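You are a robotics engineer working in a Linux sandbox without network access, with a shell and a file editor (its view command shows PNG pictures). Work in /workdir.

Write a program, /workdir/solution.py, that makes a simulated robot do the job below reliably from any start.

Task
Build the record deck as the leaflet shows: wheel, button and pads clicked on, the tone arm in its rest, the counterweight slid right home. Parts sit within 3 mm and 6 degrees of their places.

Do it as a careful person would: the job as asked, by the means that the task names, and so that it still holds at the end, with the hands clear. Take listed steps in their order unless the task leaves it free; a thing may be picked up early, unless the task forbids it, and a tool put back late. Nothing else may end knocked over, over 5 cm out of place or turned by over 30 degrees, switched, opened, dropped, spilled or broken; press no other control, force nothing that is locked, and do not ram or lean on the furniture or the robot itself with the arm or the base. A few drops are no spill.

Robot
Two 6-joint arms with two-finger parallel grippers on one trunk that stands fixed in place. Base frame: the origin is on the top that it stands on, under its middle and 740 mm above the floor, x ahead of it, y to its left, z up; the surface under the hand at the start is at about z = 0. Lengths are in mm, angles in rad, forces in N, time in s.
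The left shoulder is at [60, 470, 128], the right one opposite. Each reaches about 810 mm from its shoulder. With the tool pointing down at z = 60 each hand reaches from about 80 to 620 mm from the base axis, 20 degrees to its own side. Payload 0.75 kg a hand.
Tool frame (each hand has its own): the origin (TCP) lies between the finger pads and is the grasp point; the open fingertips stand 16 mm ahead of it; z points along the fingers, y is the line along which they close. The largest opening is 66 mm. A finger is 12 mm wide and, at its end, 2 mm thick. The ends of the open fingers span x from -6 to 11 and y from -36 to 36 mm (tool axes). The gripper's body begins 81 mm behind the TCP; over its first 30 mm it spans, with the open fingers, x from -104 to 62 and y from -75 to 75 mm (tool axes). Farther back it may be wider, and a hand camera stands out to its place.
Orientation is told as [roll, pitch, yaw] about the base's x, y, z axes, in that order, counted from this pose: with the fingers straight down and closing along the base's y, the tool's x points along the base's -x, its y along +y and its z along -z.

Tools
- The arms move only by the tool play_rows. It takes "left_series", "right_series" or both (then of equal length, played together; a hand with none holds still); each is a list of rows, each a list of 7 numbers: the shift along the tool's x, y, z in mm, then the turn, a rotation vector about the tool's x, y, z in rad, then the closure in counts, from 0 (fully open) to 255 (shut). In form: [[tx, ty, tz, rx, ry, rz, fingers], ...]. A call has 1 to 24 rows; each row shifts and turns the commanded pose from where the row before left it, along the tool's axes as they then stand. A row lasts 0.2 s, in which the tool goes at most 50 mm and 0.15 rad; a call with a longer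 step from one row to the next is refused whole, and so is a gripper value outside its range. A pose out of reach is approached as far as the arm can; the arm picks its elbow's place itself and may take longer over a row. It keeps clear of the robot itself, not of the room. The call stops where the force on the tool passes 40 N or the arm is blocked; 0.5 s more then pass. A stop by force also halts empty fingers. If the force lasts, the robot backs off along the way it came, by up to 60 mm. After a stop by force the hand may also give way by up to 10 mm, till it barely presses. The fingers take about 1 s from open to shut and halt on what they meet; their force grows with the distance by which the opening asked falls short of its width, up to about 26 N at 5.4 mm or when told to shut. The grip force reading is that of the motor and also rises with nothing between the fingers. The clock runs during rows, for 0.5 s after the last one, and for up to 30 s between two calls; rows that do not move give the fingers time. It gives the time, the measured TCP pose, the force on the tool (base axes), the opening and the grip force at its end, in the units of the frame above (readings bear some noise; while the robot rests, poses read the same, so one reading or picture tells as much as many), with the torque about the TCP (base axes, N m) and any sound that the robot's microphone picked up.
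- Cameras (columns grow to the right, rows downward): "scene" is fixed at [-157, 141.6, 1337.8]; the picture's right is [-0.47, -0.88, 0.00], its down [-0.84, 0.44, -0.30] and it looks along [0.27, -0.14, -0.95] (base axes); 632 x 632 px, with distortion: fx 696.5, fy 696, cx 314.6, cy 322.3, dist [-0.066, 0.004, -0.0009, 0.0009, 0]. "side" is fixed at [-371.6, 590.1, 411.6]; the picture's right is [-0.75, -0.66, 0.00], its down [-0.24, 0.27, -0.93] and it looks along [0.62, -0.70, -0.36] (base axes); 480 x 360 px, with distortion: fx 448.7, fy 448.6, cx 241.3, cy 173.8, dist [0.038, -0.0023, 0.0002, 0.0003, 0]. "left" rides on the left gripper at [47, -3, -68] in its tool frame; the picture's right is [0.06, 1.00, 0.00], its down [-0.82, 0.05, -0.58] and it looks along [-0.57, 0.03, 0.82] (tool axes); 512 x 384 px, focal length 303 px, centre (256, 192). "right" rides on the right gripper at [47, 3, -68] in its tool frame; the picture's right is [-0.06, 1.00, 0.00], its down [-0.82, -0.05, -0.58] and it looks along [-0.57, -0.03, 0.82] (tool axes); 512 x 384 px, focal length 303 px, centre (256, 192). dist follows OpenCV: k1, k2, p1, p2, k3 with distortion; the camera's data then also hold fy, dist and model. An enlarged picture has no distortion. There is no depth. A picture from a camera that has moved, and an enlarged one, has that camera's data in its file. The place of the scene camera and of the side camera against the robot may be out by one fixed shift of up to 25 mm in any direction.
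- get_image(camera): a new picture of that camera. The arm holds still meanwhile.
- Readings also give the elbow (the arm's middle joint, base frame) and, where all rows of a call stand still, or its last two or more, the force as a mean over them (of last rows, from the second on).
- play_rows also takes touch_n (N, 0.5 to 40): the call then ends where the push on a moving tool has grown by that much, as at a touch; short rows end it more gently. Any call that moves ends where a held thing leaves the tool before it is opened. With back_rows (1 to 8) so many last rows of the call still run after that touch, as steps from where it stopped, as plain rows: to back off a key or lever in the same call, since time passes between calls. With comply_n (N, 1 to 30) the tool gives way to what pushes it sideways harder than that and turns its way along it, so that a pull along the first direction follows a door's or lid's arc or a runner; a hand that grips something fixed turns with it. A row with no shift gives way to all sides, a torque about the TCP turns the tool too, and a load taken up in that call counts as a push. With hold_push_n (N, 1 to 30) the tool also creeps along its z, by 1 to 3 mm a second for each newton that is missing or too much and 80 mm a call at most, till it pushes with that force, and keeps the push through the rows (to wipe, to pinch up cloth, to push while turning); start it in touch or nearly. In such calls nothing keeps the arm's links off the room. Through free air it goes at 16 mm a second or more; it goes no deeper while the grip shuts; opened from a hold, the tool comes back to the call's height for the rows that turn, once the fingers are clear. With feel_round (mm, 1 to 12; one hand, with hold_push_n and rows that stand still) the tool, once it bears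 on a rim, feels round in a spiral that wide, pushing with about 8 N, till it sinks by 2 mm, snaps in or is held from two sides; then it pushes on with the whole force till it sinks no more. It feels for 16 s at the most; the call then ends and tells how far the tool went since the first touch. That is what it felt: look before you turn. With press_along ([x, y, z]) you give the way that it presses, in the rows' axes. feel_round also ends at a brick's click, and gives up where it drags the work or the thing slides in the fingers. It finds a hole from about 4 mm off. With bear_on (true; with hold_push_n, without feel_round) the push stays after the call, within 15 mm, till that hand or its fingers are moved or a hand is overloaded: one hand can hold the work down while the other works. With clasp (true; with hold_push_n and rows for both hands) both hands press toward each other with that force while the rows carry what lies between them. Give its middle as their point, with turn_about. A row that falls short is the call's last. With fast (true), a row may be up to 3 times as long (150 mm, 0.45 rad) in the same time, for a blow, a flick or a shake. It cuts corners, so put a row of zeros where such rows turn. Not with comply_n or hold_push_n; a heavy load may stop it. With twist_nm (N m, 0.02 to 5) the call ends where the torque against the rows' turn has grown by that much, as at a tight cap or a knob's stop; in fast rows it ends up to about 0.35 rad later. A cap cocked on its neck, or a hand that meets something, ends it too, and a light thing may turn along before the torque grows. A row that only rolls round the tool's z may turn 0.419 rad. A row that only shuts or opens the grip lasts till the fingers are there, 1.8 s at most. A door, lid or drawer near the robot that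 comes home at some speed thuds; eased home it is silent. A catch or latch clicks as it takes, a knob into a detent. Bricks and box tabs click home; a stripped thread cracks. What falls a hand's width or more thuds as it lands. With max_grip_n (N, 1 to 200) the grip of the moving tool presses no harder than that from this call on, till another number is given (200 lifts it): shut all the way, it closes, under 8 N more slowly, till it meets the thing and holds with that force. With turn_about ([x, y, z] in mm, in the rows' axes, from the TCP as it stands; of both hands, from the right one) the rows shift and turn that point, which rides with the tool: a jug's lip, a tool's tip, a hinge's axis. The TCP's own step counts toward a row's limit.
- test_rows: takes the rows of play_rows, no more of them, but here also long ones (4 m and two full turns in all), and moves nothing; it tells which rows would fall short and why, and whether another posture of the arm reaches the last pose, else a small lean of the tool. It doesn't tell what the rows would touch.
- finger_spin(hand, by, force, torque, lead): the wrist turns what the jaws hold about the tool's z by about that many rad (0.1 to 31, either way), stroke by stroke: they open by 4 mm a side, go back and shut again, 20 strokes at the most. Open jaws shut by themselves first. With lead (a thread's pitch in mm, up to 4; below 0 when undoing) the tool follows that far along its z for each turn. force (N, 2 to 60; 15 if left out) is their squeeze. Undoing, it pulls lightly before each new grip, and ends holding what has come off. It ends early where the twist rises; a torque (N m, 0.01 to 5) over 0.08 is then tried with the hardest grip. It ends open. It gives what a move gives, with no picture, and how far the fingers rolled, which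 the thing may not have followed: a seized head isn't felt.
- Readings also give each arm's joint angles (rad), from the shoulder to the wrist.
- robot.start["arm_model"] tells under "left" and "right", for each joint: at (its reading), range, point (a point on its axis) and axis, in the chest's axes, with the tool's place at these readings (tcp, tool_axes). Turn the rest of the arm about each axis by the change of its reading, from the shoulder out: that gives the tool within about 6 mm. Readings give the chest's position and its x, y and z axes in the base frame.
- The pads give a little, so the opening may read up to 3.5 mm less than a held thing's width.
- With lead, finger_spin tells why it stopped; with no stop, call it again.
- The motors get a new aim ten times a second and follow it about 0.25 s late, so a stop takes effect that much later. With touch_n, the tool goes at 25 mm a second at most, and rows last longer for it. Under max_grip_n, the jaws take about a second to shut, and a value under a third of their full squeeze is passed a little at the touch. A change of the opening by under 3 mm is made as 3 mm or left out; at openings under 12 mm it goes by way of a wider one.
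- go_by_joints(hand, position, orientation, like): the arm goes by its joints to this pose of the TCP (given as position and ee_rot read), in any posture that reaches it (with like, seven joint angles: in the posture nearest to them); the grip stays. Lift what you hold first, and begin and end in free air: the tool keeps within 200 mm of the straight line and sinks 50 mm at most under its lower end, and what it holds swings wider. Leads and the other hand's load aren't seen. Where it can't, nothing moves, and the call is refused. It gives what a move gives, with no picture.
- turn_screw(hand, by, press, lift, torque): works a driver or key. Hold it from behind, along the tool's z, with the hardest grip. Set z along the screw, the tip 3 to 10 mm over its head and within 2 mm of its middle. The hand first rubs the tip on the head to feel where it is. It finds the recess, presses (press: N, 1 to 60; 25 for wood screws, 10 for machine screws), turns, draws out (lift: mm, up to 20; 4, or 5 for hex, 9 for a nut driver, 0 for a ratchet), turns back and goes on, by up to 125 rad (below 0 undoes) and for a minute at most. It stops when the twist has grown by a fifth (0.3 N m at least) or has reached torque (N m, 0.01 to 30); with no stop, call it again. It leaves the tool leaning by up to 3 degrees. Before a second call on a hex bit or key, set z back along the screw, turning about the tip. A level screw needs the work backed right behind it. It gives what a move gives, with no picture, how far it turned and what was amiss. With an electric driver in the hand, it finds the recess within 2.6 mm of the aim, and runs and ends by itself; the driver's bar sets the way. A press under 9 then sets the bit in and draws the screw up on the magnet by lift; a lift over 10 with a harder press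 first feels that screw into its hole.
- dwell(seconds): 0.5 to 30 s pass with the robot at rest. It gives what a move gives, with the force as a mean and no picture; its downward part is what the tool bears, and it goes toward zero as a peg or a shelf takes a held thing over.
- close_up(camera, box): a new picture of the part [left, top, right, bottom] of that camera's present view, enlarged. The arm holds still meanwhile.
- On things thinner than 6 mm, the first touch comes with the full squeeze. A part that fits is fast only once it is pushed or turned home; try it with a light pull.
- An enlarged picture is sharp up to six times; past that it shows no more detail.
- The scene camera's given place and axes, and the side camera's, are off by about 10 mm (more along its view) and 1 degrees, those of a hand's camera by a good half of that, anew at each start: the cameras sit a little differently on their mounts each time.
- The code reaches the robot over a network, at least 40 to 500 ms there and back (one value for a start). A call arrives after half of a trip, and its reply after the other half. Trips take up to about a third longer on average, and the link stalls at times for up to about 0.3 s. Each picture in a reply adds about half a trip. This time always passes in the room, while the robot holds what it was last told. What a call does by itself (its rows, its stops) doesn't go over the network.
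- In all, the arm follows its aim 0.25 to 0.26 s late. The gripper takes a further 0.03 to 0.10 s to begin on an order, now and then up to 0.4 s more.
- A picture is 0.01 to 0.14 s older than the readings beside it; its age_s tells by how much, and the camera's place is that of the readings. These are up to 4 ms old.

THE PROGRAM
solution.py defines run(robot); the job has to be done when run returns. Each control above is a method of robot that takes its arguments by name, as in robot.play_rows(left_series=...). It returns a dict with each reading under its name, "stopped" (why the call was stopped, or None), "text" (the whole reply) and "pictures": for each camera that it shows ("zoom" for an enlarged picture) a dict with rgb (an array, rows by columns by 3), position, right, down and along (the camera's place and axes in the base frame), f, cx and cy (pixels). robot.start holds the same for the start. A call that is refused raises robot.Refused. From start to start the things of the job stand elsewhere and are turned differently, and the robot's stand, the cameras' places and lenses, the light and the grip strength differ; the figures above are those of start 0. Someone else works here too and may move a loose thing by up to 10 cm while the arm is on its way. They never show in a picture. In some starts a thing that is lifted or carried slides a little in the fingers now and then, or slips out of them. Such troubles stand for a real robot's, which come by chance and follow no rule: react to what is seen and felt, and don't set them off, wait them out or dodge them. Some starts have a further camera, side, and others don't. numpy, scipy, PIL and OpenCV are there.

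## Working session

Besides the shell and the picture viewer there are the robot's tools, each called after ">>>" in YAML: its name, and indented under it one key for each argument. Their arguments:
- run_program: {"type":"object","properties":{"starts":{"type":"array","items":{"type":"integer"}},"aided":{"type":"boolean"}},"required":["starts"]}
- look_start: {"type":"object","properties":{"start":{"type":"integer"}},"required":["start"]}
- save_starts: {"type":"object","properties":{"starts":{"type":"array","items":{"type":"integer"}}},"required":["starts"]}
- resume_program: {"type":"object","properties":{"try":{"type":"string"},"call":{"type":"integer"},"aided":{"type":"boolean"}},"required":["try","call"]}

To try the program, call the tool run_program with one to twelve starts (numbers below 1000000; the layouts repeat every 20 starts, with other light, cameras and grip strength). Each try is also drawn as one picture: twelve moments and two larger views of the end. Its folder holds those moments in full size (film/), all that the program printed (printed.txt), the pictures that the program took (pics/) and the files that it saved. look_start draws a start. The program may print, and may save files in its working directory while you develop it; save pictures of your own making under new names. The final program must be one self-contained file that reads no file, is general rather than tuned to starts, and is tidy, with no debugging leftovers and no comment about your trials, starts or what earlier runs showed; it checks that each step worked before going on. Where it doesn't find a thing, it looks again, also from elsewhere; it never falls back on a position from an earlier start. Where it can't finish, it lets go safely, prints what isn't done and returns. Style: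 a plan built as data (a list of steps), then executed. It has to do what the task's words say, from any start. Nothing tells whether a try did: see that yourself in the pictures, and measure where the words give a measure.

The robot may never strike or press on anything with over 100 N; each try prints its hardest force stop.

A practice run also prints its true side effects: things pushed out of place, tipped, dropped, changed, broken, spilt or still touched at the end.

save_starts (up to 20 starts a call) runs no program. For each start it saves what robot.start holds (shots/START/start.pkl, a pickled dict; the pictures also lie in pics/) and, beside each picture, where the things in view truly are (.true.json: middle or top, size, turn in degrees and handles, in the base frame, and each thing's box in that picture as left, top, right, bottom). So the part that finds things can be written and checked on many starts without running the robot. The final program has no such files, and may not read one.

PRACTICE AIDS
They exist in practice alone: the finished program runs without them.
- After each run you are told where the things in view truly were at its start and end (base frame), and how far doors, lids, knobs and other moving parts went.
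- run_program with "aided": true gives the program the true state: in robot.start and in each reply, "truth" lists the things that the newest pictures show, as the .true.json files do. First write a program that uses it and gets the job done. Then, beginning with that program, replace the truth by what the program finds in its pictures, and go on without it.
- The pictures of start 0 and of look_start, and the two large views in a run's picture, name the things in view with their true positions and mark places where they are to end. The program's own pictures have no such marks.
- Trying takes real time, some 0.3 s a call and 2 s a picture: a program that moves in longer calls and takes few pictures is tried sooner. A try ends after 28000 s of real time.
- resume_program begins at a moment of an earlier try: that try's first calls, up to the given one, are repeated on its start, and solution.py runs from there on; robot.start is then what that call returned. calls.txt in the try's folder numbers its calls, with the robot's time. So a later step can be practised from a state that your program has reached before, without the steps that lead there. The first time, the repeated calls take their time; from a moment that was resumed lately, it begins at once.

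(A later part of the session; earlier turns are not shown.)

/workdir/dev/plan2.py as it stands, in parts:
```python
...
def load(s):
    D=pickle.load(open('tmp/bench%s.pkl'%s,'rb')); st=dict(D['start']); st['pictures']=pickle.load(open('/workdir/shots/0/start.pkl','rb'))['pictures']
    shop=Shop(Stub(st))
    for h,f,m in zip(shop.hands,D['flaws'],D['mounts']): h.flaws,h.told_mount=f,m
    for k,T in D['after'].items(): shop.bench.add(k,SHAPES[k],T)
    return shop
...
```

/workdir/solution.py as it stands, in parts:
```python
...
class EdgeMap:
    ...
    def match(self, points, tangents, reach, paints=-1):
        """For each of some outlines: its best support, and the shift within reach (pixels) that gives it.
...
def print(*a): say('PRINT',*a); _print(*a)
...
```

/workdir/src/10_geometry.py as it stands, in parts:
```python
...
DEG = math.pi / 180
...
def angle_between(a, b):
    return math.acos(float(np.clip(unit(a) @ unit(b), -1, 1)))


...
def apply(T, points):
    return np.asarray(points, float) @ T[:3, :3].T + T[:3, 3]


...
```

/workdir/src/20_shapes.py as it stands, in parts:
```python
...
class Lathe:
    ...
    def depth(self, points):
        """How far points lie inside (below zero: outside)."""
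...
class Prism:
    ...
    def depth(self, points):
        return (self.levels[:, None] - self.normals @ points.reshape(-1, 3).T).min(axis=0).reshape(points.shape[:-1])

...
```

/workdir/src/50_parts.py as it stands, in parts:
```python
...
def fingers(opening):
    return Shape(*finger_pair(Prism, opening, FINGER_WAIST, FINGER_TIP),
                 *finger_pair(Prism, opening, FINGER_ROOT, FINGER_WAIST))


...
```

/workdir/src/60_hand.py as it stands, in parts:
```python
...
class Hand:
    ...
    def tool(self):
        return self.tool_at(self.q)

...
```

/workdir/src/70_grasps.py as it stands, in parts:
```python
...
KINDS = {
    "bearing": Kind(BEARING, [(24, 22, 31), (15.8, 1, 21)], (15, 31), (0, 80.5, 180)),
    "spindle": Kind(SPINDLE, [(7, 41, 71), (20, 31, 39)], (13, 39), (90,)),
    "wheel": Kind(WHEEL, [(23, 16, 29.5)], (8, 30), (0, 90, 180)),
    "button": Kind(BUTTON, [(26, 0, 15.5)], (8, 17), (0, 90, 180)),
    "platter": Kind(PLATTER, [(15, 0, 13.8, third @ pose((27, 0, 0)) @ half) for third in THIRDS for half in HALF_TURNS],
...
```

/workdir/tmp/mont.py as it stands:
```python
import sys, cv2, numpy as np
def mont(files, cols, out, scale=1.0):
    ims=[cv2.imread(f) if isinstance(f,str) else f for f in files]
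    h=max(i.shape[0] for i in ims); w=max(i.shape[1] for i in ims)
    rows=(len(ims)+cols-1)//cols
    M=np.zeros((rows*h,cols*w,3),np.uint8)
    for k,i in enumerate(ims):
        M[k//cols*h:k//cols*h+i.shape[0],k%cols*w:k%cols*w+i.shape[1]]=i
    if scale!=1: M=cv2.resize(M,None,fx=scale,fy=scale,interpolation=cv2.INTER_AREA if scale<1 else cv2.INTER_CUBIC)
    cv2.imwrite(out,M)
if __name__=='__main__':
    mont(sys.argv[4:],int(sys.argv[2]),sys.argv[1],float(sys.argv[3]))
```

>>> run_program:
  starts: [156,157,159,176,143,144,148]

```text
start 156: the program ran to its end; ended at 1417 s after 751 calls; force stops 0; side effects: none; picture: runs/045_start156/film.png
truly, at the start (base frame, mm): brass bearing middle [152.0, -193.0, 16.0], turned -176.0 degrees; platter spindle middle [293.0, -206.0, 45.0], turned -179.0 degrees; spoked platter middle [330.0, 239.0, 31.0], turned -91.0 degrees; arm pillar middle [429.0, -377.0, 44.0], turned -159.0 degrees; arm rest middle [395.0, -235.0, 44.0], turned -90.0 degrees; silver tone arm middle [306.0, -375.0, 30.0], turned -90.0 degrees; counterweight middle [343.0, -291.0, 19.0], turned 103.0 degrees; drive wheel middle [123.0, -346.0, 12.0], turned -26.0 degrees; cream start button middle [273.0, -282.0, 17.0], turned 6.0 degrees; red record pad middle [180.0, 330.0, 14.0], turned 83.0 degrees; red record pad middle [99.0, 246.0, 6.0], turned 170.0 degrees; red record pad middle [184.0, 180.0, 14.0], turned -91.0 degrees; parts board middle [300.0, -310.0, 17.0], turned -90.0 degrees; parts board middle [290.0, 239.0, 14.0], turned -91.0 degrees; leaflet middle [558.0, -42.0, 133.0], turned -90.0 degrees; record deck plinth middle [270.0, -30.0, 26.0], turned -90.0 degrees
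truly, at the end (base frame, mm): brass bearing middle [270.0, 5.0, 32.0], turned -45.0 degrees; platter spindle middle [270.0, 6.0, 52.0], turned -155.0 degrees; spoked platter middle [270.0, 6.0, 66.0], turned -91.0 degrees; arm pillar middle [315.0, -125.0, 52.0], turned -108.0 degrees; arm rest middle [235.0, -125.0, 52.0], turned -88.0 degrees; silver tone arm middle [261.0, -125.0, 84.0], turned -90.0 degrees; counterweight middle [331.0, -125.0, 84.0], turned 91.0 degrees; drive wheel middle [341.0, 76.0, 56.0], turned -73.0 degrees; cream start button middle [191.0, -86.0, 50.0], turned -35.0 degrees; red record pad middle [241.0, -42.0, 75.0], turned -156.0 degrees; red record pad middle [242.0, 55.0, 75.0], turned -165.0 degrees; red record pad middle [326.0, 5.0, 75.0], turned 60.0 degrees; parts board middle [300.0, -310.0, 17.0], turned -90.0 degrees; parts board middle [290.0, 239.0, 14.0], turned -91.0 degrees
bearing: it isn't where it was
The deck is built.

start 157: the program ran to its end; ended at 1074 s after 616 calls; force stops 0; side effects: none; picture: runs/045_start157/film.png
truly, at the start (base frame, mm): brass bearing middle [164.0, -249.0, 24.0], turned 85.0 degrees; platter spindle middle [416.0, -282.0, 45.0], turned -144.0 degrees; spoked platter middle [341.0, 237.0, 31.0], turned -92.0 degrees; arm pillar middle [449.0, -337.0, 36.0], turned 127.0 degrees; arm rest middle [395.0, -235.0, 44.0], turned -90.0 degrees; silver tone arm middle [306.0, -375.0, 30.0], turned -90.0 degrees; counterweight middle [375.0, -305.0, 19.0], turned -90.0 degrees; drive wheel middle [124.0, -260.0, 12.0], turned 14.0 degrees; cream start button middle [311.0, -313.0, 17.0], turned -38.0 degrees; red record pad middle [227.0, 335.0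, 14.0], turned -74.0 degrees; red record pad middle [127.0, 273.0, 6.0], turned 72.0 degrees; red record pad middle [182.0, 143.0, 14.0], turned 48.0 degrees; record deck plinth middle [270.0, -30.0, 26.0], turned -90.0 degrees; leaflet middle [560.0, -30.0, 133.0], turned -90.0 degrees; parts board middle [301.0, 238.0, 14.0], turned -92.0 degrees; parts board middle [300.0, -310.0, 17.0], turned -90.0 degrees
truly, at the end (base frame, mm): brass bearing middle [270.0, 5.0, 32.0], turned 96.0 degrees; platter spindle middle [270.0, 5.0, 53.0], turned -101.0 degrees; spoked platter middle [270.0, 5.0, 66.0], turned -90.0 degrees; arm pillar middle [315.0, -125.0, 52.0], turned 166.0 degrees; arm rest middle [235.0, -125.0, 52.0], turned -90.0 degrees; silver tone arm middle [262.0, -125.0, 84.0], turned -90.0 degrees; counterweight middle [333.0, -125.0, 84.0], turned -90.0 degrees; drive wheel middle [341.0, 76.0, 56.0], turned -74.0 degrees; cream start button middle [191.0, -86.0, 50.0], turned 6.0 degrees; red record pad middle [326.0, 5.0, 75.0], turned -22.0 degrees; red record pad middle [242.0, -43.0, 75.0], turned -168.0 degrees; red record pad middle [242.0, 54.0, 75.0], turned -110.0 degrees; parts board middle [300.0, -310.0, 17.0], turned -90.0 degrees; parts board middle [301.0, 238.0, 14.0], turned -92.0 degrees
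The deck is built.

start 159: the program ran to its end; ended at 1164 s after 691 calls; force stops 0; side effects: none; picture: runs/045_start159/film.png
truly, at the start (base frame, mm): brass bearing middle [256.0, -133.0, 10.0], turned 6.0 degrees; platter spindle middle [536.0, -247.0, 10.0], turned -80.0 degrees; spoked platter middle [390.0, 300.0, 31.0], turned -90.0 degrees; arm pillar middle [387.0, -227.0, 44.0], turned -14.0 degrees; arm rest middle [445.0, -185.0, 44.0], turned -90.0 degrees; silver tone arm middle [356.0, -325.0, 30.0], turned -90.0 degrees; counterweight middle [446.0, -239.0, 19.0], turned 145.0 degrees; drive wheel middle [253.0, -230.0, 20.0], turned -92.0 degrees; cream start button middle [330.0, -255.0, 17.0], turned -90.0 degrees; red record pad middle [263.0, 378.0, 14.0], turned 92.0 degrees; red record pad middle [168.0, 254.0, 6.0], turned -97.0 degrees; red record pad middle [245.0, 240.0, 14.0], turned -90.0 degrees; record deck plinth middle [320.0, 20.0, 26.0], turned -90.0 degrees; parts board middle [350.0, -260.0, 17.0], turned -90.0 degrees; parts board middle [350.0, 300.0, 14.0], turned -90.0 degrees; leaflet middle [604.0, 24.0, 133.0], turned -90.0 degrees
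truly, at the end (base frame, mm): brass bearing middle [320.0, 55.0, 32.0], turned 60.0 degrees; platter spindle middle [320.0, 55.0, 52.0], turned -6.0 degrees; spoked platter middle [320.0, 55.0, 66.0], turned -90.0 degrees; arm pillar middle [365.0, -75.0, 52.0], turned 3.0 degrees; arm rest middle [285.0, -75.0, 52.0], turned -91.0 degrees; silver tone arm middle [312.0, -75.0, 84.0], turned -90.0 degrees; counterweight middle [383.0, -75.0, 84.0], turned 90.0 degrees; drive wheel middle [391.0, 126.0, 56.0], turned 32.0 degrees; cream start button middle [241.0, -36.0, 50.0], turned -38.0 degrees; red record pad middle [292.0, 6.0, 75.0], turned 160.0 degrees; red record pad middle [292.0, 103.0, 75.0], turned -103.0 degrees; red record pad middle [376.0, 55.0, 75.0], turned 130.0 degrees; parts board middle [350.0, 300.0, 14.0], turned -90.0 degrees; parts board middle [350.0, -260.0, 17.0], turned -90.0 degrees
The deck is built.

start 176: the program ran to its end; ended at 1166 s after 632 calls; force stops 0; side effects: none; picture: runs/045_start176/film.png
truly, at the start (base frame, mm): brass bearing middle [152.0, -193.0, 16.0], turned -176.0 degrees; platter spindle middle [293.0, -206.0, 45.0], turned -179.0 degrees; spoked platter middle [330.0, 239.0, 31.0], turned -91.0 degrees; arm pillar middle [429.0, -377.0, 44.0], turned -159.0 degrees; arm rest middle [395.0, -235.0, 44.0], turned -90.0 degrees; silver tone arm middle [306.0, -375.0, 30.0], turned -90.0 degrees; counterweight middle [343.0, -291.0, 19.0], turned 103.0 degrees; drive wheel middle [123.0, -346.0, 12.0], turned -26.0 degrees; cream start button middle [273.0, -282.0, 17.0], turned 6.0 degrees; red record pad middle [180.0, 330.0, 14.0], turned 83.0 degrees; red record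 pad middle [99.0, 246.0, 6.0], turned 170.0 degrees; red record pad middle [184.0, 180.0, 14.0], turned -91.0 degrees; parts board middle [300.0, -310.0, 17.0], turned -90.0 degrees; parts board middle [290.0, 239.0, 14.0], turned -91.0 degrees; record deck plinth middle [270.0, -30.0, 26.0], turned -90.0 degrees
truly, at the end (base frame, mm): brass bearing middle [270.0, 5.0, 32.0], turned -176.0 degrees; platter spindle middle [270.0, 5.0, 53.0], turned -168.0 degrees; spoked platter middle [270.0, 5.0, 66.0], turned -91.0 degrees; arm pillar middle [315.0, -125.0, 52.0], turned -110.0 degrees; arm rest middle [235.0, -125.0, 52.0], turned -88.0 degrees; silver tone arm middle [261.0, -124.0, 84.0], turned -90.0 degrees; counterweight middle [332.0, -125.0, 84.0], turned -90.0 degrees; drive wheel middle [341.0, 76.0, 56.0], turned -72.0 degrees; cream start button middle [191.0, -86.0, 50.0], turned 23.0 degrees; red record pad middle [326.0, 4.0, 75.0], turned -65.0 degrees; red record pad middle [241.0, -43.0, 75.0], turned -53.0 degrees; red record pad middle [243.0, 54.0, 75.0], turned -78.0 degrees; parts board middle [300.0, -310.0, 17.0], turned -90.0 degrees; parts board middle [290.0, 239.0, 14.0], turned -91.0 degrees
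The deck is built.

start 143: the program ran to its end; ended at 1138 s after 682 calls; force stops 0; side effects: none; picture: runs/045_start143/film.png
truly, at the start (base frame, mm): brass bearing middle [161.0, -234.0, 24.0], turned -69.0 degrees; platter spindle middle [417.0, -277.0, 45.0], turned -101.0 degrees; spoked platter middle [340.0, 250.0, 31.0], turned -90.0 degrees; arm pillar middle [321.0, -177.0, 36.0], turned -49.0 degrees; arm rest middle [395.0, -235.0, 44.0], turned -90.0 degrees; silver tone arm middle [306.0, -375.0, 30.0], turned -90.0 degrees; counterweight middle [345.0, -258.0, 19.0], turned 85.0 degrees; drive wheel middle [151.0, -298.0, 14.0], turned -169.0 degrees; cream start button middle [297.0, -258.0, 17.0], turned -129.0 degrees; red record pad middle [221.0, 353.0, 14.0], turned -105.0 degrees; red record pad middle [200.0, 215.0, 14.0], turned -141.0 degrees; red record pad middle [164.0, 162.0, 14.0], turned -161.0 degrees; record deck plinth middle [270.0, -30.0, 26.0], turned -90.0 degrees; parts board middle [300.0, -310.0, 17.0], turned -90.0 degrees; leaflet middle [560.0, -30.0, 133.0], turned -90.0 degrees; parts board middle [300.0, 250.0, 14.0], turned -90.0 degrees
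truly, at the end (base frame, mm): brass bearing middle [270.0, 5.0, 32.0], turned -83.0 degrees; platter spindle middle [270.0, 5.0, 53.0], turned 11.0 degrees; spoked platter middle [270.0, 5.0, 66.0], turned -91.0 degrees; arm pillar middle [315.0, -125.0, 52.0], turned -102.0 degrees; arm rest middle [235.0, -125.0, 52.0], turned -88.0 degrees; silver tone arm middle [262.0, -126.0, 84.0], turned -89.0 degrees; counterweight middle [333.0, -125.0, 84.0], turned 90.0 degrees; drive wheel middle [341.0, 76.0, 56.0], turned -72.0 degrees; cream start button middle [191.0, -86.0, 50.0], turned -37.0 degrees; red record pad middle [243.0, 54.0, 75.0], turned -96.0 degrees; red record pad middle [326.0, 4.0, 75.0], turned -5.0 degrees; red record pad middle [241.0, -43.0, 75.0], turned -14.0 degrees; parts board middle [300.0, -311.0, 17.0], turned -90.0 degrees; parts board middle [300.0, 251.0, 14.0], turned -90.0 degrees
The deck is built.

start 144: the program ran to its end; ended at 1258 s after 718 calls; force stops 0; side effects: none; picture: runs/045_start144/film.png
truly, at the start (base frame, mm): brass bearing middle [164.0, -190.0, 10.0], turned -170.0 degrees; platter spindle middle [370.0, -458.0, 10.0], turned -180.0 degrees; spoked platter middle [339.0, 281.0, 31.0], turned -86.0 degrees; arm pillar middle [295.0, -211.0, 44.0], turned -137.0 degrees; arm rest middle [387.0, -235.0, 44.0], turned -86.0 degrees; silver tone arm middle [308.0, -381.0, 30.0], turned -86.0 degrees; counterweight middle [454.0, -287.0, 6.0], turned -77.0 degrees; drive wheel middle [197.0, -282.0, 19.0], turned -2.0 degrees; cream start button middle [327.0, -316.0, 17.0], turned -74.0 degrees; red record pad middle [159.0, 337.0, 14.0], turned 180.0 degrees; red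 record pad middle [184.0, 254.0, 14.0], turned -75.0 degrees; red record pad middle [205.0, 183.0, 14.0], turned -174.0 degrees; record deck plinth middle [270.0, -30.0, 26.0], turned -90.0 degrees; leaflet middle [566.0, -75.0, 133.0], turned -89.0 degrees; parts board middle [298.0, -317.0, 17.0], turned -86.0 degrees; parts board middle [299.0, 278.0, 14.0], turned -86.0 degrees
truly, at the end (base frame, mm): brass bearing middle [270.0, 5.0, 32.0], turned -158.0 degrees; platter spindle middle [270.0, 5.0, 52.0], turned 87.0 degrees; spoked platter middle [270.0, 5.0, 66.0], turned -89.0 degrees; arm pillar middle [315.0, -125.0, 52.0], turned -127.0 degrees; arm rest middle [235.0, -125.0, 52.0], turned -88.0 degrees; silver tone arm middle [261.0, -126.0, 84.0], turned -90.0 degrees; counterweight middle [331.0, -126.0, 84.0], turned -90.0 degrees; drive wheel middle [341.0, 76.0, 56.0], turned -51.0 degrees; cream start button middle [191.0, -86.0, 50.0], turned -20.0 degrees; red record pad middle [326.0, 6.0, 75.0], turned 177.0 degrees; red record pad middle [243.0, -44.0, 75.0], turned 52.0 degrees; red record pad middle [241.0, 53.0, 75.0], turned 155.0 degrees; parts board middle [297.0, -317.0, 17.0], turned -86.0 degrees; parts board middle [299.0, 279.0, 14.0], turned -85.0 degrees
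spindle: the fingers didn't close on it
The deck is built.

start 148: the program ran to its end; ended at 1263 s after 756 calls; force stops 0; side effects: none; picture: runs/045_start148/film.png
truly, at the start (base frame, mm): brass bearing middle [165.0, -240.0, 24.0], turned 57.0 degrees; platter spindle middle [295.0, -175.0, 31.0], turned 104.0 degrees; spoked platter middle [340.0, 250.0, 31.0], turned -90.0 degrees; arm pillar middle [508.0, -316.0, 11.0], turned 98.0 degrees; arm rest middle [395.0, -235.0, 44.0], turned -90.0 degrees; silver tone arm middle [306.0, -375.0, 30.0], turned -90.0 degrees; counterweight middle [375.0, -305.0, 19.0], turned -90.0 degrees; drive wheel middle [164.0, -310.0, 20.0], turned -80.0 degrees; cream start button middle [283.0, -276.0, 17.0], turned 47.0 degrees; red record pad middle [223.0, 299.0, 14.0], turned -69.0 degrees; red record pad middle [121.0, 243.0, 6.0], turned 159.0 degrees; red record pad middle [180.0, 151.0, 14.0], turned 32.0 degrees; parts board middle [300.0, 250.0, 14.0], turned -90.0 degrees; parts board middle [300.0, -310.0, 17.0], turned -90.0 degrees; record deck plinth middle [270.0, -30.0, 26.0], turned -90.0 degrees
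truly, at the end (base frame, mm): brass bearing middle [270.0, 5.0, 32.0], turned -45.0 degrees; platter spindle middle [270.0, 5.0, 52.0], turned 80.0 degrees; spoked platter middle [270.0, 5.0, 66.0], turned -89.0 degrees; arm pillar middle [315.0, -125.0, 52.0], turned -152.0 degrees; arm rest middle [235.0, -125.0, 52.0], turned -91.0 degrees; silver tone arm middle [261.0, -124.0, 84.0], turned -91.0 degrees; counterweight middle [331.0, -125.0, 84.0], turned 88.0 degrees; drive wheel middle [341.0, 76.0, 56.0], turned -108.0 degrees; cream start button middle [191.0, -86.0, 50.0], turned -16.0 degrees; red record pad middle [326.0, 6.0, 75.0], turned 140.0 degrees; red record pad middle [241.0, 54.0, 75.0], turned 91.0 degrees; red record pad middle [242.0, -43.0, 75.0], turned -160.0 degrees; parts board middle [301.0, -311.0, 17.0], turned -90.0 degrees; parts board middle [299.0, 251.0, 14.0], turned -90.0 degrees
pad 2: the fingers didn't close on it
pillar: stopped in row 6 (right hand): the held thing left the tool; the commanded pose is now the measured one
The deck is built.
```

```bash
cd /workdir; cp solution.py tmp/sol_045.py; grep -n -B6 -A8 "PRINT spindle" runs/045_start144/log.txt | cut -c1-200; echo ------; grep -n -B4 -A8 "PRINT pad 2" runs/045_start148/log.txt | cut -c1-200; python3 - <<'EOF'
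import glob,re,collections
for f in sorted(glob.glob('runs/045_start*/log.txt')):
    part=None; seq=collections.OrderedDict(); lean={}
    for l in open(f):
        m=re.match(r'== (.*) (fit_part|review)',l)
        if m: part=m.group(1); seq.setdefault(part,'')
        if part and l.strip().startswith('slip_on'): seq[part]+='T' if ' True' in l else 'f'
        if part and l.startswith('take') and 'lean' in l: seq[part]+='<%s>'%re.search(r'lean (\d+)',l).group(1)
    print(f[5:17],' '.join(k[:3]+k[-1]*(k[-1] in '123')+':'+v for k,v in seq.items() if 'f' in v or v.count('<')>1), l.strip())
EOF
```

```text
23- confirm #135 s0.51 d(-0.9 71.5 -1.5 -173.7 -1.8 0.1) v10  
24-take #135  right cost 5.4 lean 90 w7 op25 short0 tool(11.3 0.0 48.0) 
25- confirm #140 s0.54 d(-0.2 0.0 -1.8 -1.2 -0.1 0.0) v11  
26-take #140  right cost 7.8 lean 50 w7 op25 short0 tool(-4.8 0.0 69.0) 
27- confirm #143 s0.59 d(0.9 -0.8 0.4 -0.0 -0.0 -0.1) v12  
28-take #147  right cost 8.9 lean 50 w7 op25 short0 tool(10.6 0.0 51.0) !! the fingers didn't close on it
29:PRINT spindle: the fingers didn't close on it
30-back_off #149   
31- place_parts 2 views; missing [] 2s spindle(366.2 -455.9 10.0) leads
32-locate #161  (366.2 -455.9 10.0) 
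33- confirm #165 s0.55 d(1.3 0.6 -2.0 -1.5 -0.1 -0.2) v13  
34-take #165  right cost 10.9 lean 50 w7 op25 short0 tool(-4.8 0.0 64.0) 
35- confirm #168 s0.58 d(0.7 -1.1 0.4 -0.2 -0.0 -0.0) v14  
36- inspect #173 s0.52 h8 d(1.3 0.6 0.9 1.0 0.1 -0.9) v15 open 5.5 
37-take #173  right cost 11.9 lean 50 w7 op25 short0 tool(10.6 0.0 51.0) 
------
100-standing_out #360 s0.65 d(-0.0 -0.6 -0.3 -0.0 -0.3 0.0) v43 -0.3 
101-== pad 2 fit_part clock 616.2 cpu 195
102- confirm #364 s0.65 d(9.9 11.8 -0.9 0.1 -0.2 -0.0) v44  
103-take #368  left cost 7.9 lean 12 w22 op40 short0 tool(5.3 0.0 17.4) !! the fingers didn't close on it
104:PRINT pad 2: the fingers didn't close on it
105-back_off #370   
106- place_parts 2 views; missing [] 1s pad 2(245.7 225.7 17.3) leads
107-locate #382  (245.7 225.7 17.3) 
108- confirm #385 s0.64 d(-0.7 0.1 -1.3 -0.1 0.0 -0.0) v45  
109- inspect #390 s0.55 h8 d(-0.3 0.1 -0.1 0.1 0.3 1.0) v46 open 19.0 
110-take #390  left cost 8.0 lean 12 w22 op40 short0 tool(5.3 0.0 17.4) 
111-refit #394 s0.69 d(0.5 -0.4 0.2 0.3 0.3 30.1) v47 rot(-0.1 -0.0 1.5) 
112-inspect #396 s0.59 h9 d(-0.1 0.0 0.2 0.1 0.2 0.0) v48 open 19.0 
045_start143 whe:<105><50>T pad3:<0>fT calls 678 real 2481.553419828415 cpu 220.825312039 MB 391
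045_start144 bea:<90><42>T spi:<90><50><50><50><50>T pad1:<12><0>T pad2:<12>fT calls 718 real 2570.117437839508 cpu 259.668950322 MB 402
045_start148 pad2:<12><12>fT pil:<105><90><50><42><50><42><50>T calls 755 real 2580.6752259731293 cpu 303.450404448 MB 459
045_start156 bea:<0><50>T whe:<90><50>T pad1:<12><12>ffT pad2:<12>fT res:<0>fT calls 751 real 2885.421987771988 cpu 285.852005385 MB 412
045_start157  calls 616 real 2111.4810926914215 cpu 189.300436815 MB 381
045_start159 bea:<90><42>T spi:<90><120><50>T whe:<90><50>T calls 691 real 2356.0986404418945 cpu 247.822367453 MB 403
045_start176 whe:<90><50>T pad1:<12><12>T calls 632 real 2319.724137067795 cpu 199.632317988 MB 368
```

View /workdir/runs/045_start156/film.png

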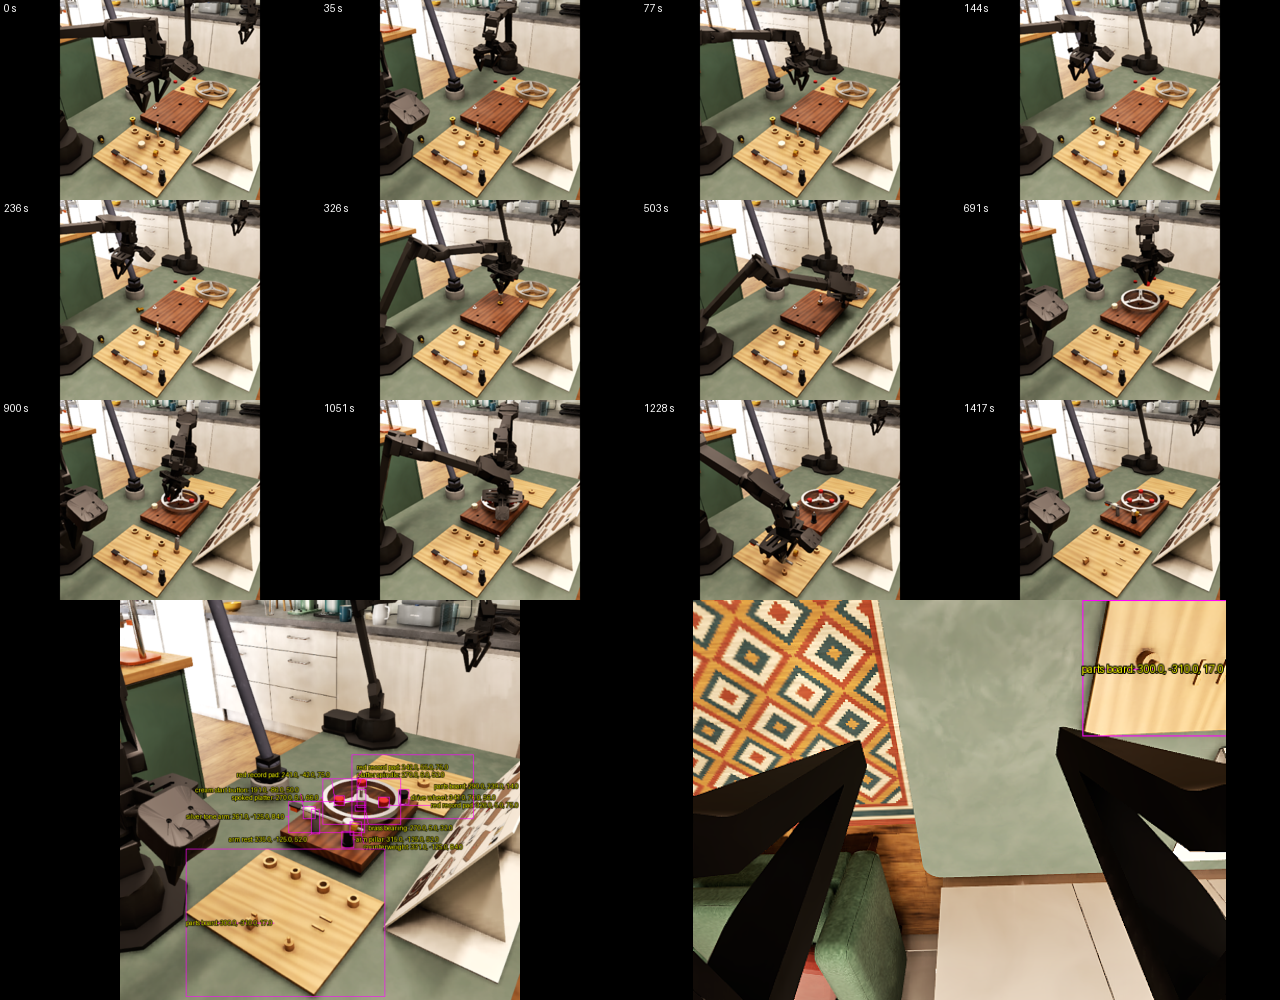

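```bash
cd /workdir && python3 - <<'EOF'
import pickle
for run,n,h in (('045_start144',146,'right'),('042_start125',246,'left'),('045_start148',367,'left')):
    L=pickle.load(open('runs/%s/calls.pkl'%run,'rb'))
    print(run)
    for k in range(n-4,n+1):
        name,kw,r=L[k]
        print(' ',k+1,name,r.get(h+'_position'),r.get(h+'_gripper_width'),r.get(h+'_grip_force'),r.get(h+'_ft_force'))
EOF
sed -n 20,24p runs/045_start144/log.txt | cut -c1-200;  awk '/== pillar fit_part/,/== tone arm fit_part/' runs/045_start148/log.txt | cut -c1-180 | head -40; cd runs/045_start144;  python3 /workdir/tmp/mont.py /workdir/tmp/m.png 3 1.0 v010*.jpg v011*.jpg v012*.jpg v013*.jpg ../045_start148/v044*.jpg ../045_start148/v045*.jpg
```

```text
045_start144
  143 close_up None None None None
  144 play_rows [370.7, -471.3, 20.9] 24.9 0.2 [-1.6, 1.3, -0.5]
  145 play_rows [370.7, -471.3, 21.1] 18.4 33.2 [-2.1, 1.2, -0.3]
  146 play_rows [370.8, -471.3, 21.2] 25.5 0.1 [-1.5, 0.4, -1.1]
  147 play_rows [371.9, -507.3, 62.1] 25.5 0.1 [2.1, -0.9, -1.4]
042_start125
  243 close_up None None None None
  244 play_rows [87.4, 202.2, 18.4] 25.7 0.1 [0.0, -0.2, -0.4]
  245 play_rows [87.5, 202.2, 18.5] 18.5 29.2 [-0.4, -1.1, -0.9]
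  246 play_rows [88.2, 202.1, 18.3] 25.5 0.0 [-0.2, 0.5, -0.7]
  247 play_rows [57.8, 185.3, 60.3] 25.5 0.1 [0.4, 1.7, -1.9]
045_start148
  364 close_up None None None None
  365 play_rows [181.8, 151.7, 27.9] 40.0 0.0 [-0.5, 0.8, -1.2]
  366 play_rows [181.7, 151.7, 27.9] 0.0 25.5 [-0.3, 0.0, -0.3]
  367 play_rows [181.6, 151.6, 28.0] 40.0 0.0 [-0.1, 0.3, -0.4]
  368 play_rows [182.4, 140.7, 80.1] 40.0 0.1 [0.4, 0.1, -0.9]
let go at (0.5 -0.6 4.2) rot(-1.8 2.1 -31.4) F(2.3 0.5 -1.3)
standing_out #130 s0.75 d(0.6 0.0 0.3 0.4 0.7 0.0) v9 0.3 
== spindle fit_part clock 212.4 cpu 89
 confirm #135 s0.51 d(-0.9 71.5 -1.5 -173.7 -1.8 0.1) v10  
take #135  right cost 5.4 lean 90 w7 op25 short0 tool(11.3 0.0 48.0) 
== pillar fit_part clock 921.4 cpu 236
 confirm #549 s0.82 d(-0.4 0.5 -1.5 0.0 -0.3 -0.1) v78  
take #549  right cost 4.9 lean 105 w18 op36 short0 tool(-9.3 0.0 50.6) 
 confirm #554 s0.74 d(-0.1 -0.2 -0.5 0.0 -0.1 0.1) v79  
 inspect #559 s0.77 h8 d(-0.3 0.1 0.6 -0.0 0.2 -0.0) v80 open 16.6 
take #559  right cost 5.1 lean 90 w18 op36 short0 tool(-8.8 0.0 43.0) 
 let go at (83.1 -315.7 -3.0) rot(50.1 85.6 -45.5) F(1.8 1.0 2.1)
 confirm #566 s0.74 d(-1.2 -0.2 -1.6 -0.6 -0.3 -0.3) v81  
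set_down #566   
 confirm #571 s0.76 d(-0.3 0.1 -0.3 0.3 0.1 0.2) v82  
take #571  right cost 7.8 lean 50 w18 op36 short0 tool(-4.8 0.0 53.0) 
 confirm #574 s0.72 d(0.3 0.4 -0.1 0.1 0.1 -0.2) v83  
take #574  right cost 8.7 lean 42 w18 op36 short0 tool(9.8 0.0 56.4) 
 confirm #577 s0.76 d(-0.4 -0.5 -0.0 -0.1 -0.1 0.2) v84  
 # 580 play_rows | stopped in row 6 (right hand): the held thing left the tool; the commanded pose is now the measured one
take #580  right cost 10.9 lean 50 w18 op36 short0 tool(-4.8 0.0 48.0) !! stopped in row 6 (right hand): the held thing left the tool; the commanded pose 
PRINT pillar: stopped in row 6 (right hand): the held thing left the tool; the commanded pose is now the measured one
back_off #585   
 place_parts 2 views; missing [] 2s pillar(437.6 -469.4 10.3) leads
locate #597  (437.6 -469.4 10.3) 
 confirm #601 s0.76 d(-1.0 1.7 -0.7 0.3 0.2 -0.2) v85  
take #601  right cost 10.8 lean 42 w18 op36 short0 tool(8.1 0.0 44.5) 
 confirm #606 s0.76 d(-0.5 -0.5 0.3 -0.1 -0.0 0.3) v86  
 inspect #611 s0.76 h8 d(-0.2 -0.1 -0.3 -0.2 -0.1 0.1) v87 open 16.6 
take #611  right cost 13.9 lean 50 w18 op36 short0 tool(-4.8 0.0 48.0) 
refit #616 s0.71 d(-0.1 0.5 -1.4 0.0 -0.0 0.0) v88 rot(-0.0 -0.0 0.8) 
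inspect #618 s0.77 h9 d(-0.1 0.0 -0.0 0.0 0.0 0.0) v89 open 16.6 
 settle #622  (0.1 0.6 6.3) (-0.0 1.0 6.9) (-0.4 0.1 8.0) 
 inspect #624 s0.76 h9 d(0.0 -0.1 0.0 -0.1 -0.1 0.0) v90 open 16.6 
slip_on #624  True (1.2 0.2 -5.0) F(0.3 0.9 -1.1) 
drive #630  (1.0 -0.7 13.5) (0.8 -1.0 7.2) (1.1 -1.0 2.5) (1.0 -0.9 2.3) (1.2 -1.2 1.0)5 (0.9 -0.7 -1.2)8 F(2.0 2.6 8.2) 
let go at (-1.6 -0.3 -1.1) rot(1.5 3.3 150.2) F(2.0 2.6 8.2)
standing_out #633 s0.70 d(-0.8 0.5 -1.6 -0.1 -0.3 0.0) v91 -1.6 
== tone arm fit_part clock 1069.8 cpu 273
```

View /workdir/tmp/m.png

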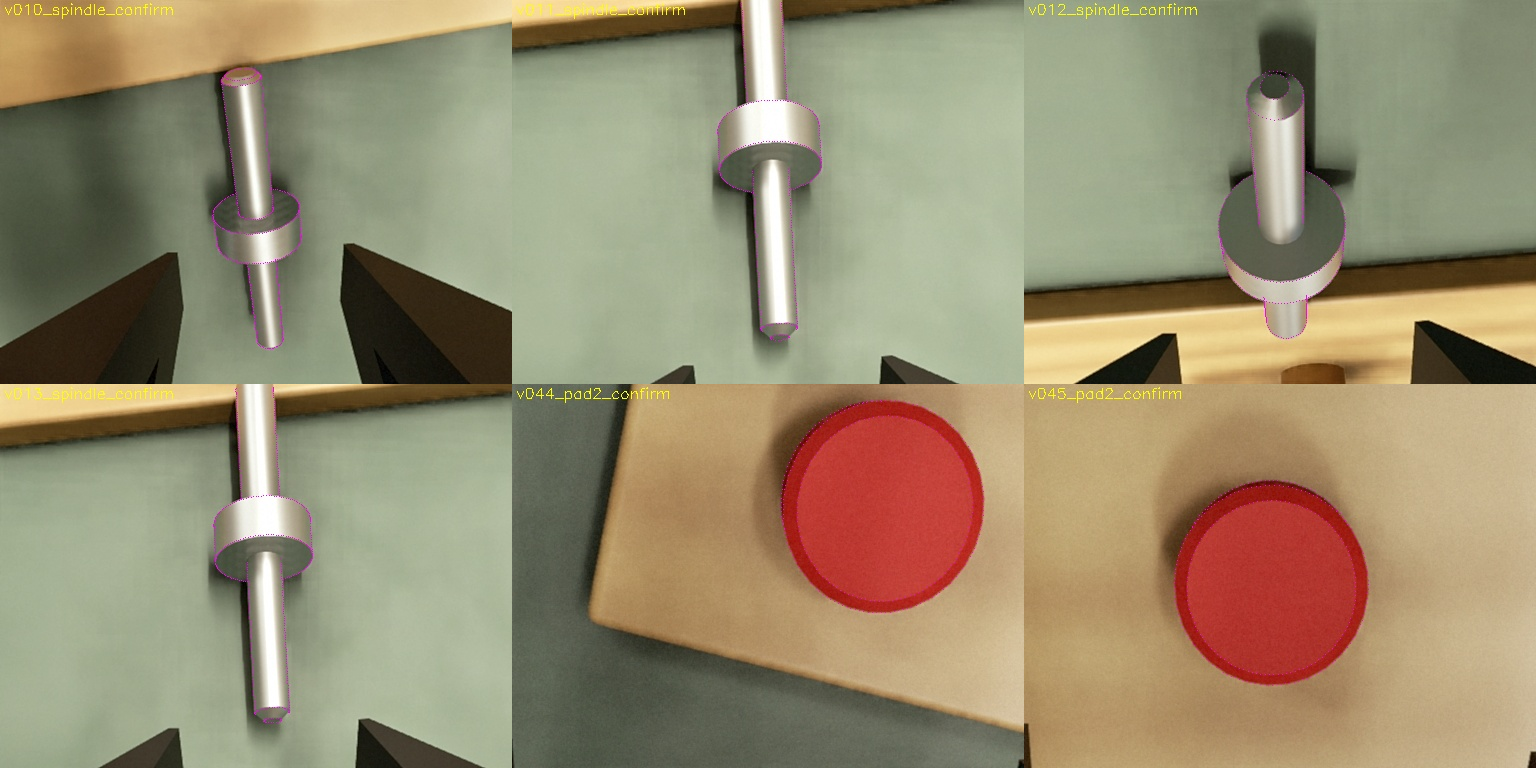

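```bash
cd /workdir && cat > tmp/t20.py <<'EOF'
import glob
src='\n'.join(open(f).read() for f in sorted(glob.glob('/workdir/src/*.py')))
exec(src)
for name,k in KINDS.items():
    G=k.grasps; bad=[]
    for i,g in enumerate(G):
        skin=np.vstack([s.skin(st)[0] for s,st in zip(fingers(g.width+1).solids,(2,2,4,4))])
        P=apply(g.tool,skin)
        if max(k.shape.depth(P+d*Z).max() for d in(-1.5,1.5))>=0: bad.append((i,round(angle_between(g.tool[:3,2],-Z)/DEG),g.width,tuple(np.round(g.tool[:3,3],1).tolist()),round(g.cost,1)))
    print(name,len(G),len(bad),bad[:8])
EOF
python3 tmp/t20.py | cut -c1-520; cat src/50_parts.py | sed -n 1,113p
```

```text
bearing 560 41 [(0, 146, 15.8, (-5.7, 0.0, 7.9), 2.6), (1, 146, 15.8, (-2.9, 0.0, 8.7), np.float64(2.7)), (4, 160, 15.8, (-5.8, 0.0, 7.1), 2.8), (6, 146, 15.8, (-7.4, 0.0, 8.7), np.float64(3.0)), (7, 138, 15.8, (-6.1, 0.0, 8.7), np.float64(3.0)), (8, 138, 15.8, (-2.8, 0.0, 9.1), np.float64(3.0)), (13, 138, 15.8, (-8.1, 0.0, 9.8), np.float64(3.3)), (19, 180, 15.8, (-3.0, 0.0, 6.4), 3.5)]
spindle 632 22 [(6, 0, 7, (3.0, 0.0, 54.8), 3.2), (12, 24, 7, (0.4, 0.0, 57.5), 3.2), (20, 34, 7, (-0.8, 0.0, 57.5), 3.3), (31, 42, 7, (-1.7, 0.0, 57.3), np.float64(3.5)), (43, 12, 7, (4.8, 0.0, 54.0), 3.7), (50, 24, 7, (-1.9, 0.0, 57.5), np.float64(3.8)), (60, 60, 7, (2.2, 0.0, 48.8), np.float64(3.9)), (72, 120, 7, (-2.2, 0.0, 63.2), np.float64(4.0))]
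wheel 495 4 [(374, 90, np.float64(30.0), (-3.0, 8.8, 15.0), 6.0), (375, 90, np.float64(30.0), (-3.0, -8.8, 15.0), 6.0), (436, 90, np.float64(30.0), (-3.0, 11.3, 15.0), 6.7), (437, 90, np.float64(30.0), (-3.0, -11.3, 15.0), 6.7)]
button 533 4 [(433, 90, np.float64(17.0), (-3.0, 8.8, 8.5), 6.0), (434, 90, np.float64(17.0), (-3.0, -8.8, 8.5), 6.0), (499, 90, np.float64(17.0), (-3.0, 11.3, 8.5), 6.7), (500, 90, np.float64(17.0), (-3.0, -11.3, 8.5), 6.7)]
platter 255 27 [(36, 12, 15, (-14.4, 24.9, 13.2), np.float64(3.0)), (37, 12, 15, (-14.4, -24.9, 13.2), np.float64(3.0)), (38, 12, 15, (28.7, 0.0, 13.2), np.float64(3.0)), (76, 12, 15, (22.9, 0.0, 11.9), np.float64(3.0)), (77, 12, 15, (-11.4, 19.8, 11.9), np.float64(3.0)), (78, 12, 15, (-11.4, -19.8, 11.9), np.float64(3.0)), (136, 24, 15, (-13.7, 23.7, 18.0), np.float64(3.5)), (137, 24, 15, (-13.7, -23.7, 18.0), np.float64(3.5))]
pad 400 4 [(214, 90, np.float64(12.1), (-3.0, 8.8, 6.0), 6.0), (215, 90, np.float64(12.1), (-3.0, -8.8, 6.0), 6.0), (299, 90, np.float64(12.1), (-3.0, 11.3, 6.0), 6.7), (300, 90, np.float64(12.1), (-3.0, -11.3, 6.0), 6.7)]
rest 1054 0 []
pillar 398 29 [(20, 160, 18, (-5.8, 0.0, 37.8), 3.0), (24, 24, 18, (0.4, 0.0, 46.5), 3.0), (33, 34, 18, (-0.8, 0.0, 46.5), 3.1), (41, 0, 18, (3.0, 0.0, 43.8), 3.1), (49, 12, 18, (4.8, 0.0, 43.0), 3.2), (97, 160, 18, (0.2, 0.0, 35.7), 3.5), (109, 50, 18, (2.5, 0.0, 38.2), np.float64(3.6)), (113, 24, 18, (-1.9, 0.0, 46.5), np.float64(3.6))]
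tone arm 142 0 []
weight 438 4 [(260, 90, np.float64(12.0), (-3.0, 8.8, 6.0), 6.0), (261, 90, np.float64(12.0), (-3.0, -8.8, 6.0), 6.0), (327, 90, np.float64(12.0), (-3.0, 11.3, 6.0), 6.7), (328, 90, np.float64(12.0), (-3.0, -11.3, 6.0), 6.7)]
# ---------------------------------------------------------------- the kit and the gripper

RED, BRASS, BLACK, GREY, CREAM, STEEL = range(6)


def turned(*sections, start=0.0, low=0.0, high=0.0, **more):
    """A stack of cylinders, each given as (radius, top z), with chamfers at its low and high end."""
    profile = []
    for radius, top in sections:
        profile += [(radius, start), (radius, top)]
        start = top
    if low:
        r, z = profile[0]
        profile[:1] = [(r - low, z), (r, z + low)]
    if high:
        r, z = profile[-1]
        profile[-1:] = [(r, z - high), (r - high, z)]
    return Lathe(profile, **more)


def ring(radius, x, y):
    return Lathe([(radius, 0)] * 2, place=pose((x, y, 0)))


def pad_shape(width):
    """A rubber pad, squashed to a width."""
    return Shape(turned((11, 12.1), high=1.5, rims=[(3.2, 0)], place=np.diag([1, min(1, width / 22), 1, 1]), paint=RED))


BEARING_AT, PILLAR_AT, REST_AT = (0, 35), (45, -95), (-35, -95)
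WHEEL_AT, BUTTON_AT = (71.6, 106.7), (-79.15, -56)
DECK_HEIGHT = 38.0
THIRDS = [pose(rotation=turn(Z * k * 120 * DEG)) for k in range(3)]

PLINTH = Shape(block((-100, -135, -22), (100, 135, 0)),
               ring(8.5, *BEARING_AT), ring(6.1, *PILLAR_AT), ring(5.14, *REST_AT),
               *[turned((9, 2.6), (3, 14), high=1.2, place=pose((*at, 0))) for at in (WHEEL_AT, BUTTON_AT)])
BEARING = Shape(turned((7.9, 22), (12, 31), low=0.8, rims=[(5.35, 31), (4.2, 29.8), (4.2, 0)], bore=4.1, paint=BRASS))
SPINDLE = Shape(turned((4, 31), (10, 39), (3.5, 73), low=0.8, high=1.7, paint=STEEL))
WHEEL = Shape(turned((7, 16), rims=[(3.2, 0)], paint=BRASS), turned((11.5, 30), start=16, high=0.8, paint=BLACK))
BUTTON = Shape(turned((13, 17), high=1.5, rims=[(3.2, 0)], paint=CREAM))
PLATTER = Shape(turned((88, 13.8), rims=[(76.7, 0), (76.7, 13.8)], bore=76.65, paint=STEEL),
                turned((17, 14), rims=[(3.6, 14)], bore=3.55, paint=STEEL),
                *[block((14, -7.5, 0), (77.5, 7.5, 13.8), place=third, paint=STEEL) for third in THIRDS],
                *[turned((3, 21), start=13.8, high=1, place=third @ pose((56, 0, 0))) for third in THIRDS])
PAD = pad_shape(22)
REST = Shape(turned((5, 21), (8, 56), low=0.8, paint=GREY), block((-4, -8.5, 56), (4, 8.5, 63.6), paint=GREY),
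             block((-4, -8.5, 63.6), (4, -5, 72), paint=GREY), block((-4, 5, 63.6), (4, 8.5, 72), paint=GREY))
PILLAR = Shape(turned((5.9, 22), (12, 28), (9, 60), low=1, paint=BLACK), turned((3, 72), start=60, high=1.5))
TONE_ARM = Shape(turned((11, 20), high=1.5, paint=STEEL),
                 turned((4, 34), start=9, place=pose((0, 0, 8), swing(Z, X)), paint=STEEL),
                 turned((3.5, 116), start=9, place=pose((0, 0, 8), swing(Z, -X)), paint=STEEL),
                 block((-142, -7.8, 8), (-114.2, 7.8, 12), paint=BLACK), block((-140, -5, -3), (-122, 5, 8)))
WEIGHT = Shape(turned((11.4, 12), rims=[(5.2, 0), (4.2, 1), (5.2, 12), (4.2, 11)], bore=4.1, paint=BRASS))

BOARD = block((-140, -110, 0), (140, 110, 8))
LEFT_BOARD = Shape(BOARD, turned((15, 20), start=8, place=pose((40, 0, 0))))
RIGHT_BOARD = Shape(BOARD, *[turned((r, top), start=8, rims=[(r - 5.3, top)], bore=r - 5.4, place=pose((x, 75, 0)))
                             for x, r, top in ((-100, 14, 18), (-35, 10, 24), (30, 12, 22), (95, 11, 22))],
                    turned((8, 22), start=8, place=pose((60, -65, 0))), block((-25, -75, 8), (-15, -55, 26)),
                    *[block((-25, y, 26), (-15, y + 5, 33)) for y in (-75, -60)],
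                    *[block((63, y - 2, 8), (87, y + 2, 11)) for y in (17, -7)])
TABLE = Shape(block((-100, -545, -1), (650, 545, 0)))
POST = Shape(turned((52, 15), (34, 600)))
ARM_BASE = Shape(turned((105, 25), (78, 175)))


class Ramp(Prism):
    """A prism that rises along x; its pieces are slices, so that a relief shows the slope."""

    def pieces(self):
        front, back = self.corners[[0, 1, 4, 5]], self.corners[[2, 3, 6, 7]]
        cuts = np.linspace(front, back, 33)
        return (np.vstack(pair) for pair in zip(cuts, cuts[1:]))


LEAFLET = Shape(Ramp([(x, y, z + lift) for lift in (-3, 0) for x, z in ((-97, 5), (87, 265)) for y in (-210, 210)]),
                block((-97, -210, 0), (97, 210, 2)))


class FingerEnd(Prism):
    """The last stretch of a finger, whose upper border is no edge."""

    def outline(self, eye, step):
        points, tangents = super().outline(eye, step)
        real = points[:, 2] > self.corners[0, 2] + 0.1
        return points[real], tangents[real]


def finger_pair(kind, opening, upper, lower):
    """Two mirrored prisms between sections given as (z, inner x from, to, inner y, outer x from, to, outer y)."""
    return [kind([(x, side * (opening / 2 + y), z) for z, x0, x1, inner, u0, u1, outer in (upper, lower)
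                  for x, y in ((x0, inner), (u0, outer), (x1, inner), (u1, outer))]) for side in (-1, 1)]


FINGER_TIP = (14.8, -1.5, 8.9, 0, -1.5, 8.9, 0.5)
FINGER_WAIST = (-8, -10.5, 16, 2.6, -9, 13.6, 10.3)
FINGER_ROOT = (-52, -29, 30, 6, -25, 26, 28)


def finger_ends(opening):
    return Shape(*finger_pair(FingerEnd, opening, FINGER_WAIST, FINGER_TIP))


@functools.lru_cache(64)
def fingers(opening):
    return Shape(*finger_pair(Prism, opening, FINGER_WAIST, FINGER_TIP),
                 *finger_pair(Prism, opening, FINGER_ROOT, FINGER_WAIST))


PALM_BOXES = np.array([[(-29, -75, -100), (29, 75, -56)], [(-104, -22, -138), (-25, 22, -92)],
                       [(25, -12, -93), (65, 12, -68)], [(-28, -35, -215), (28, 35, -100)]])
PALM = Shape(*[block(low, high) for low, high in PALM_BOXES])
```

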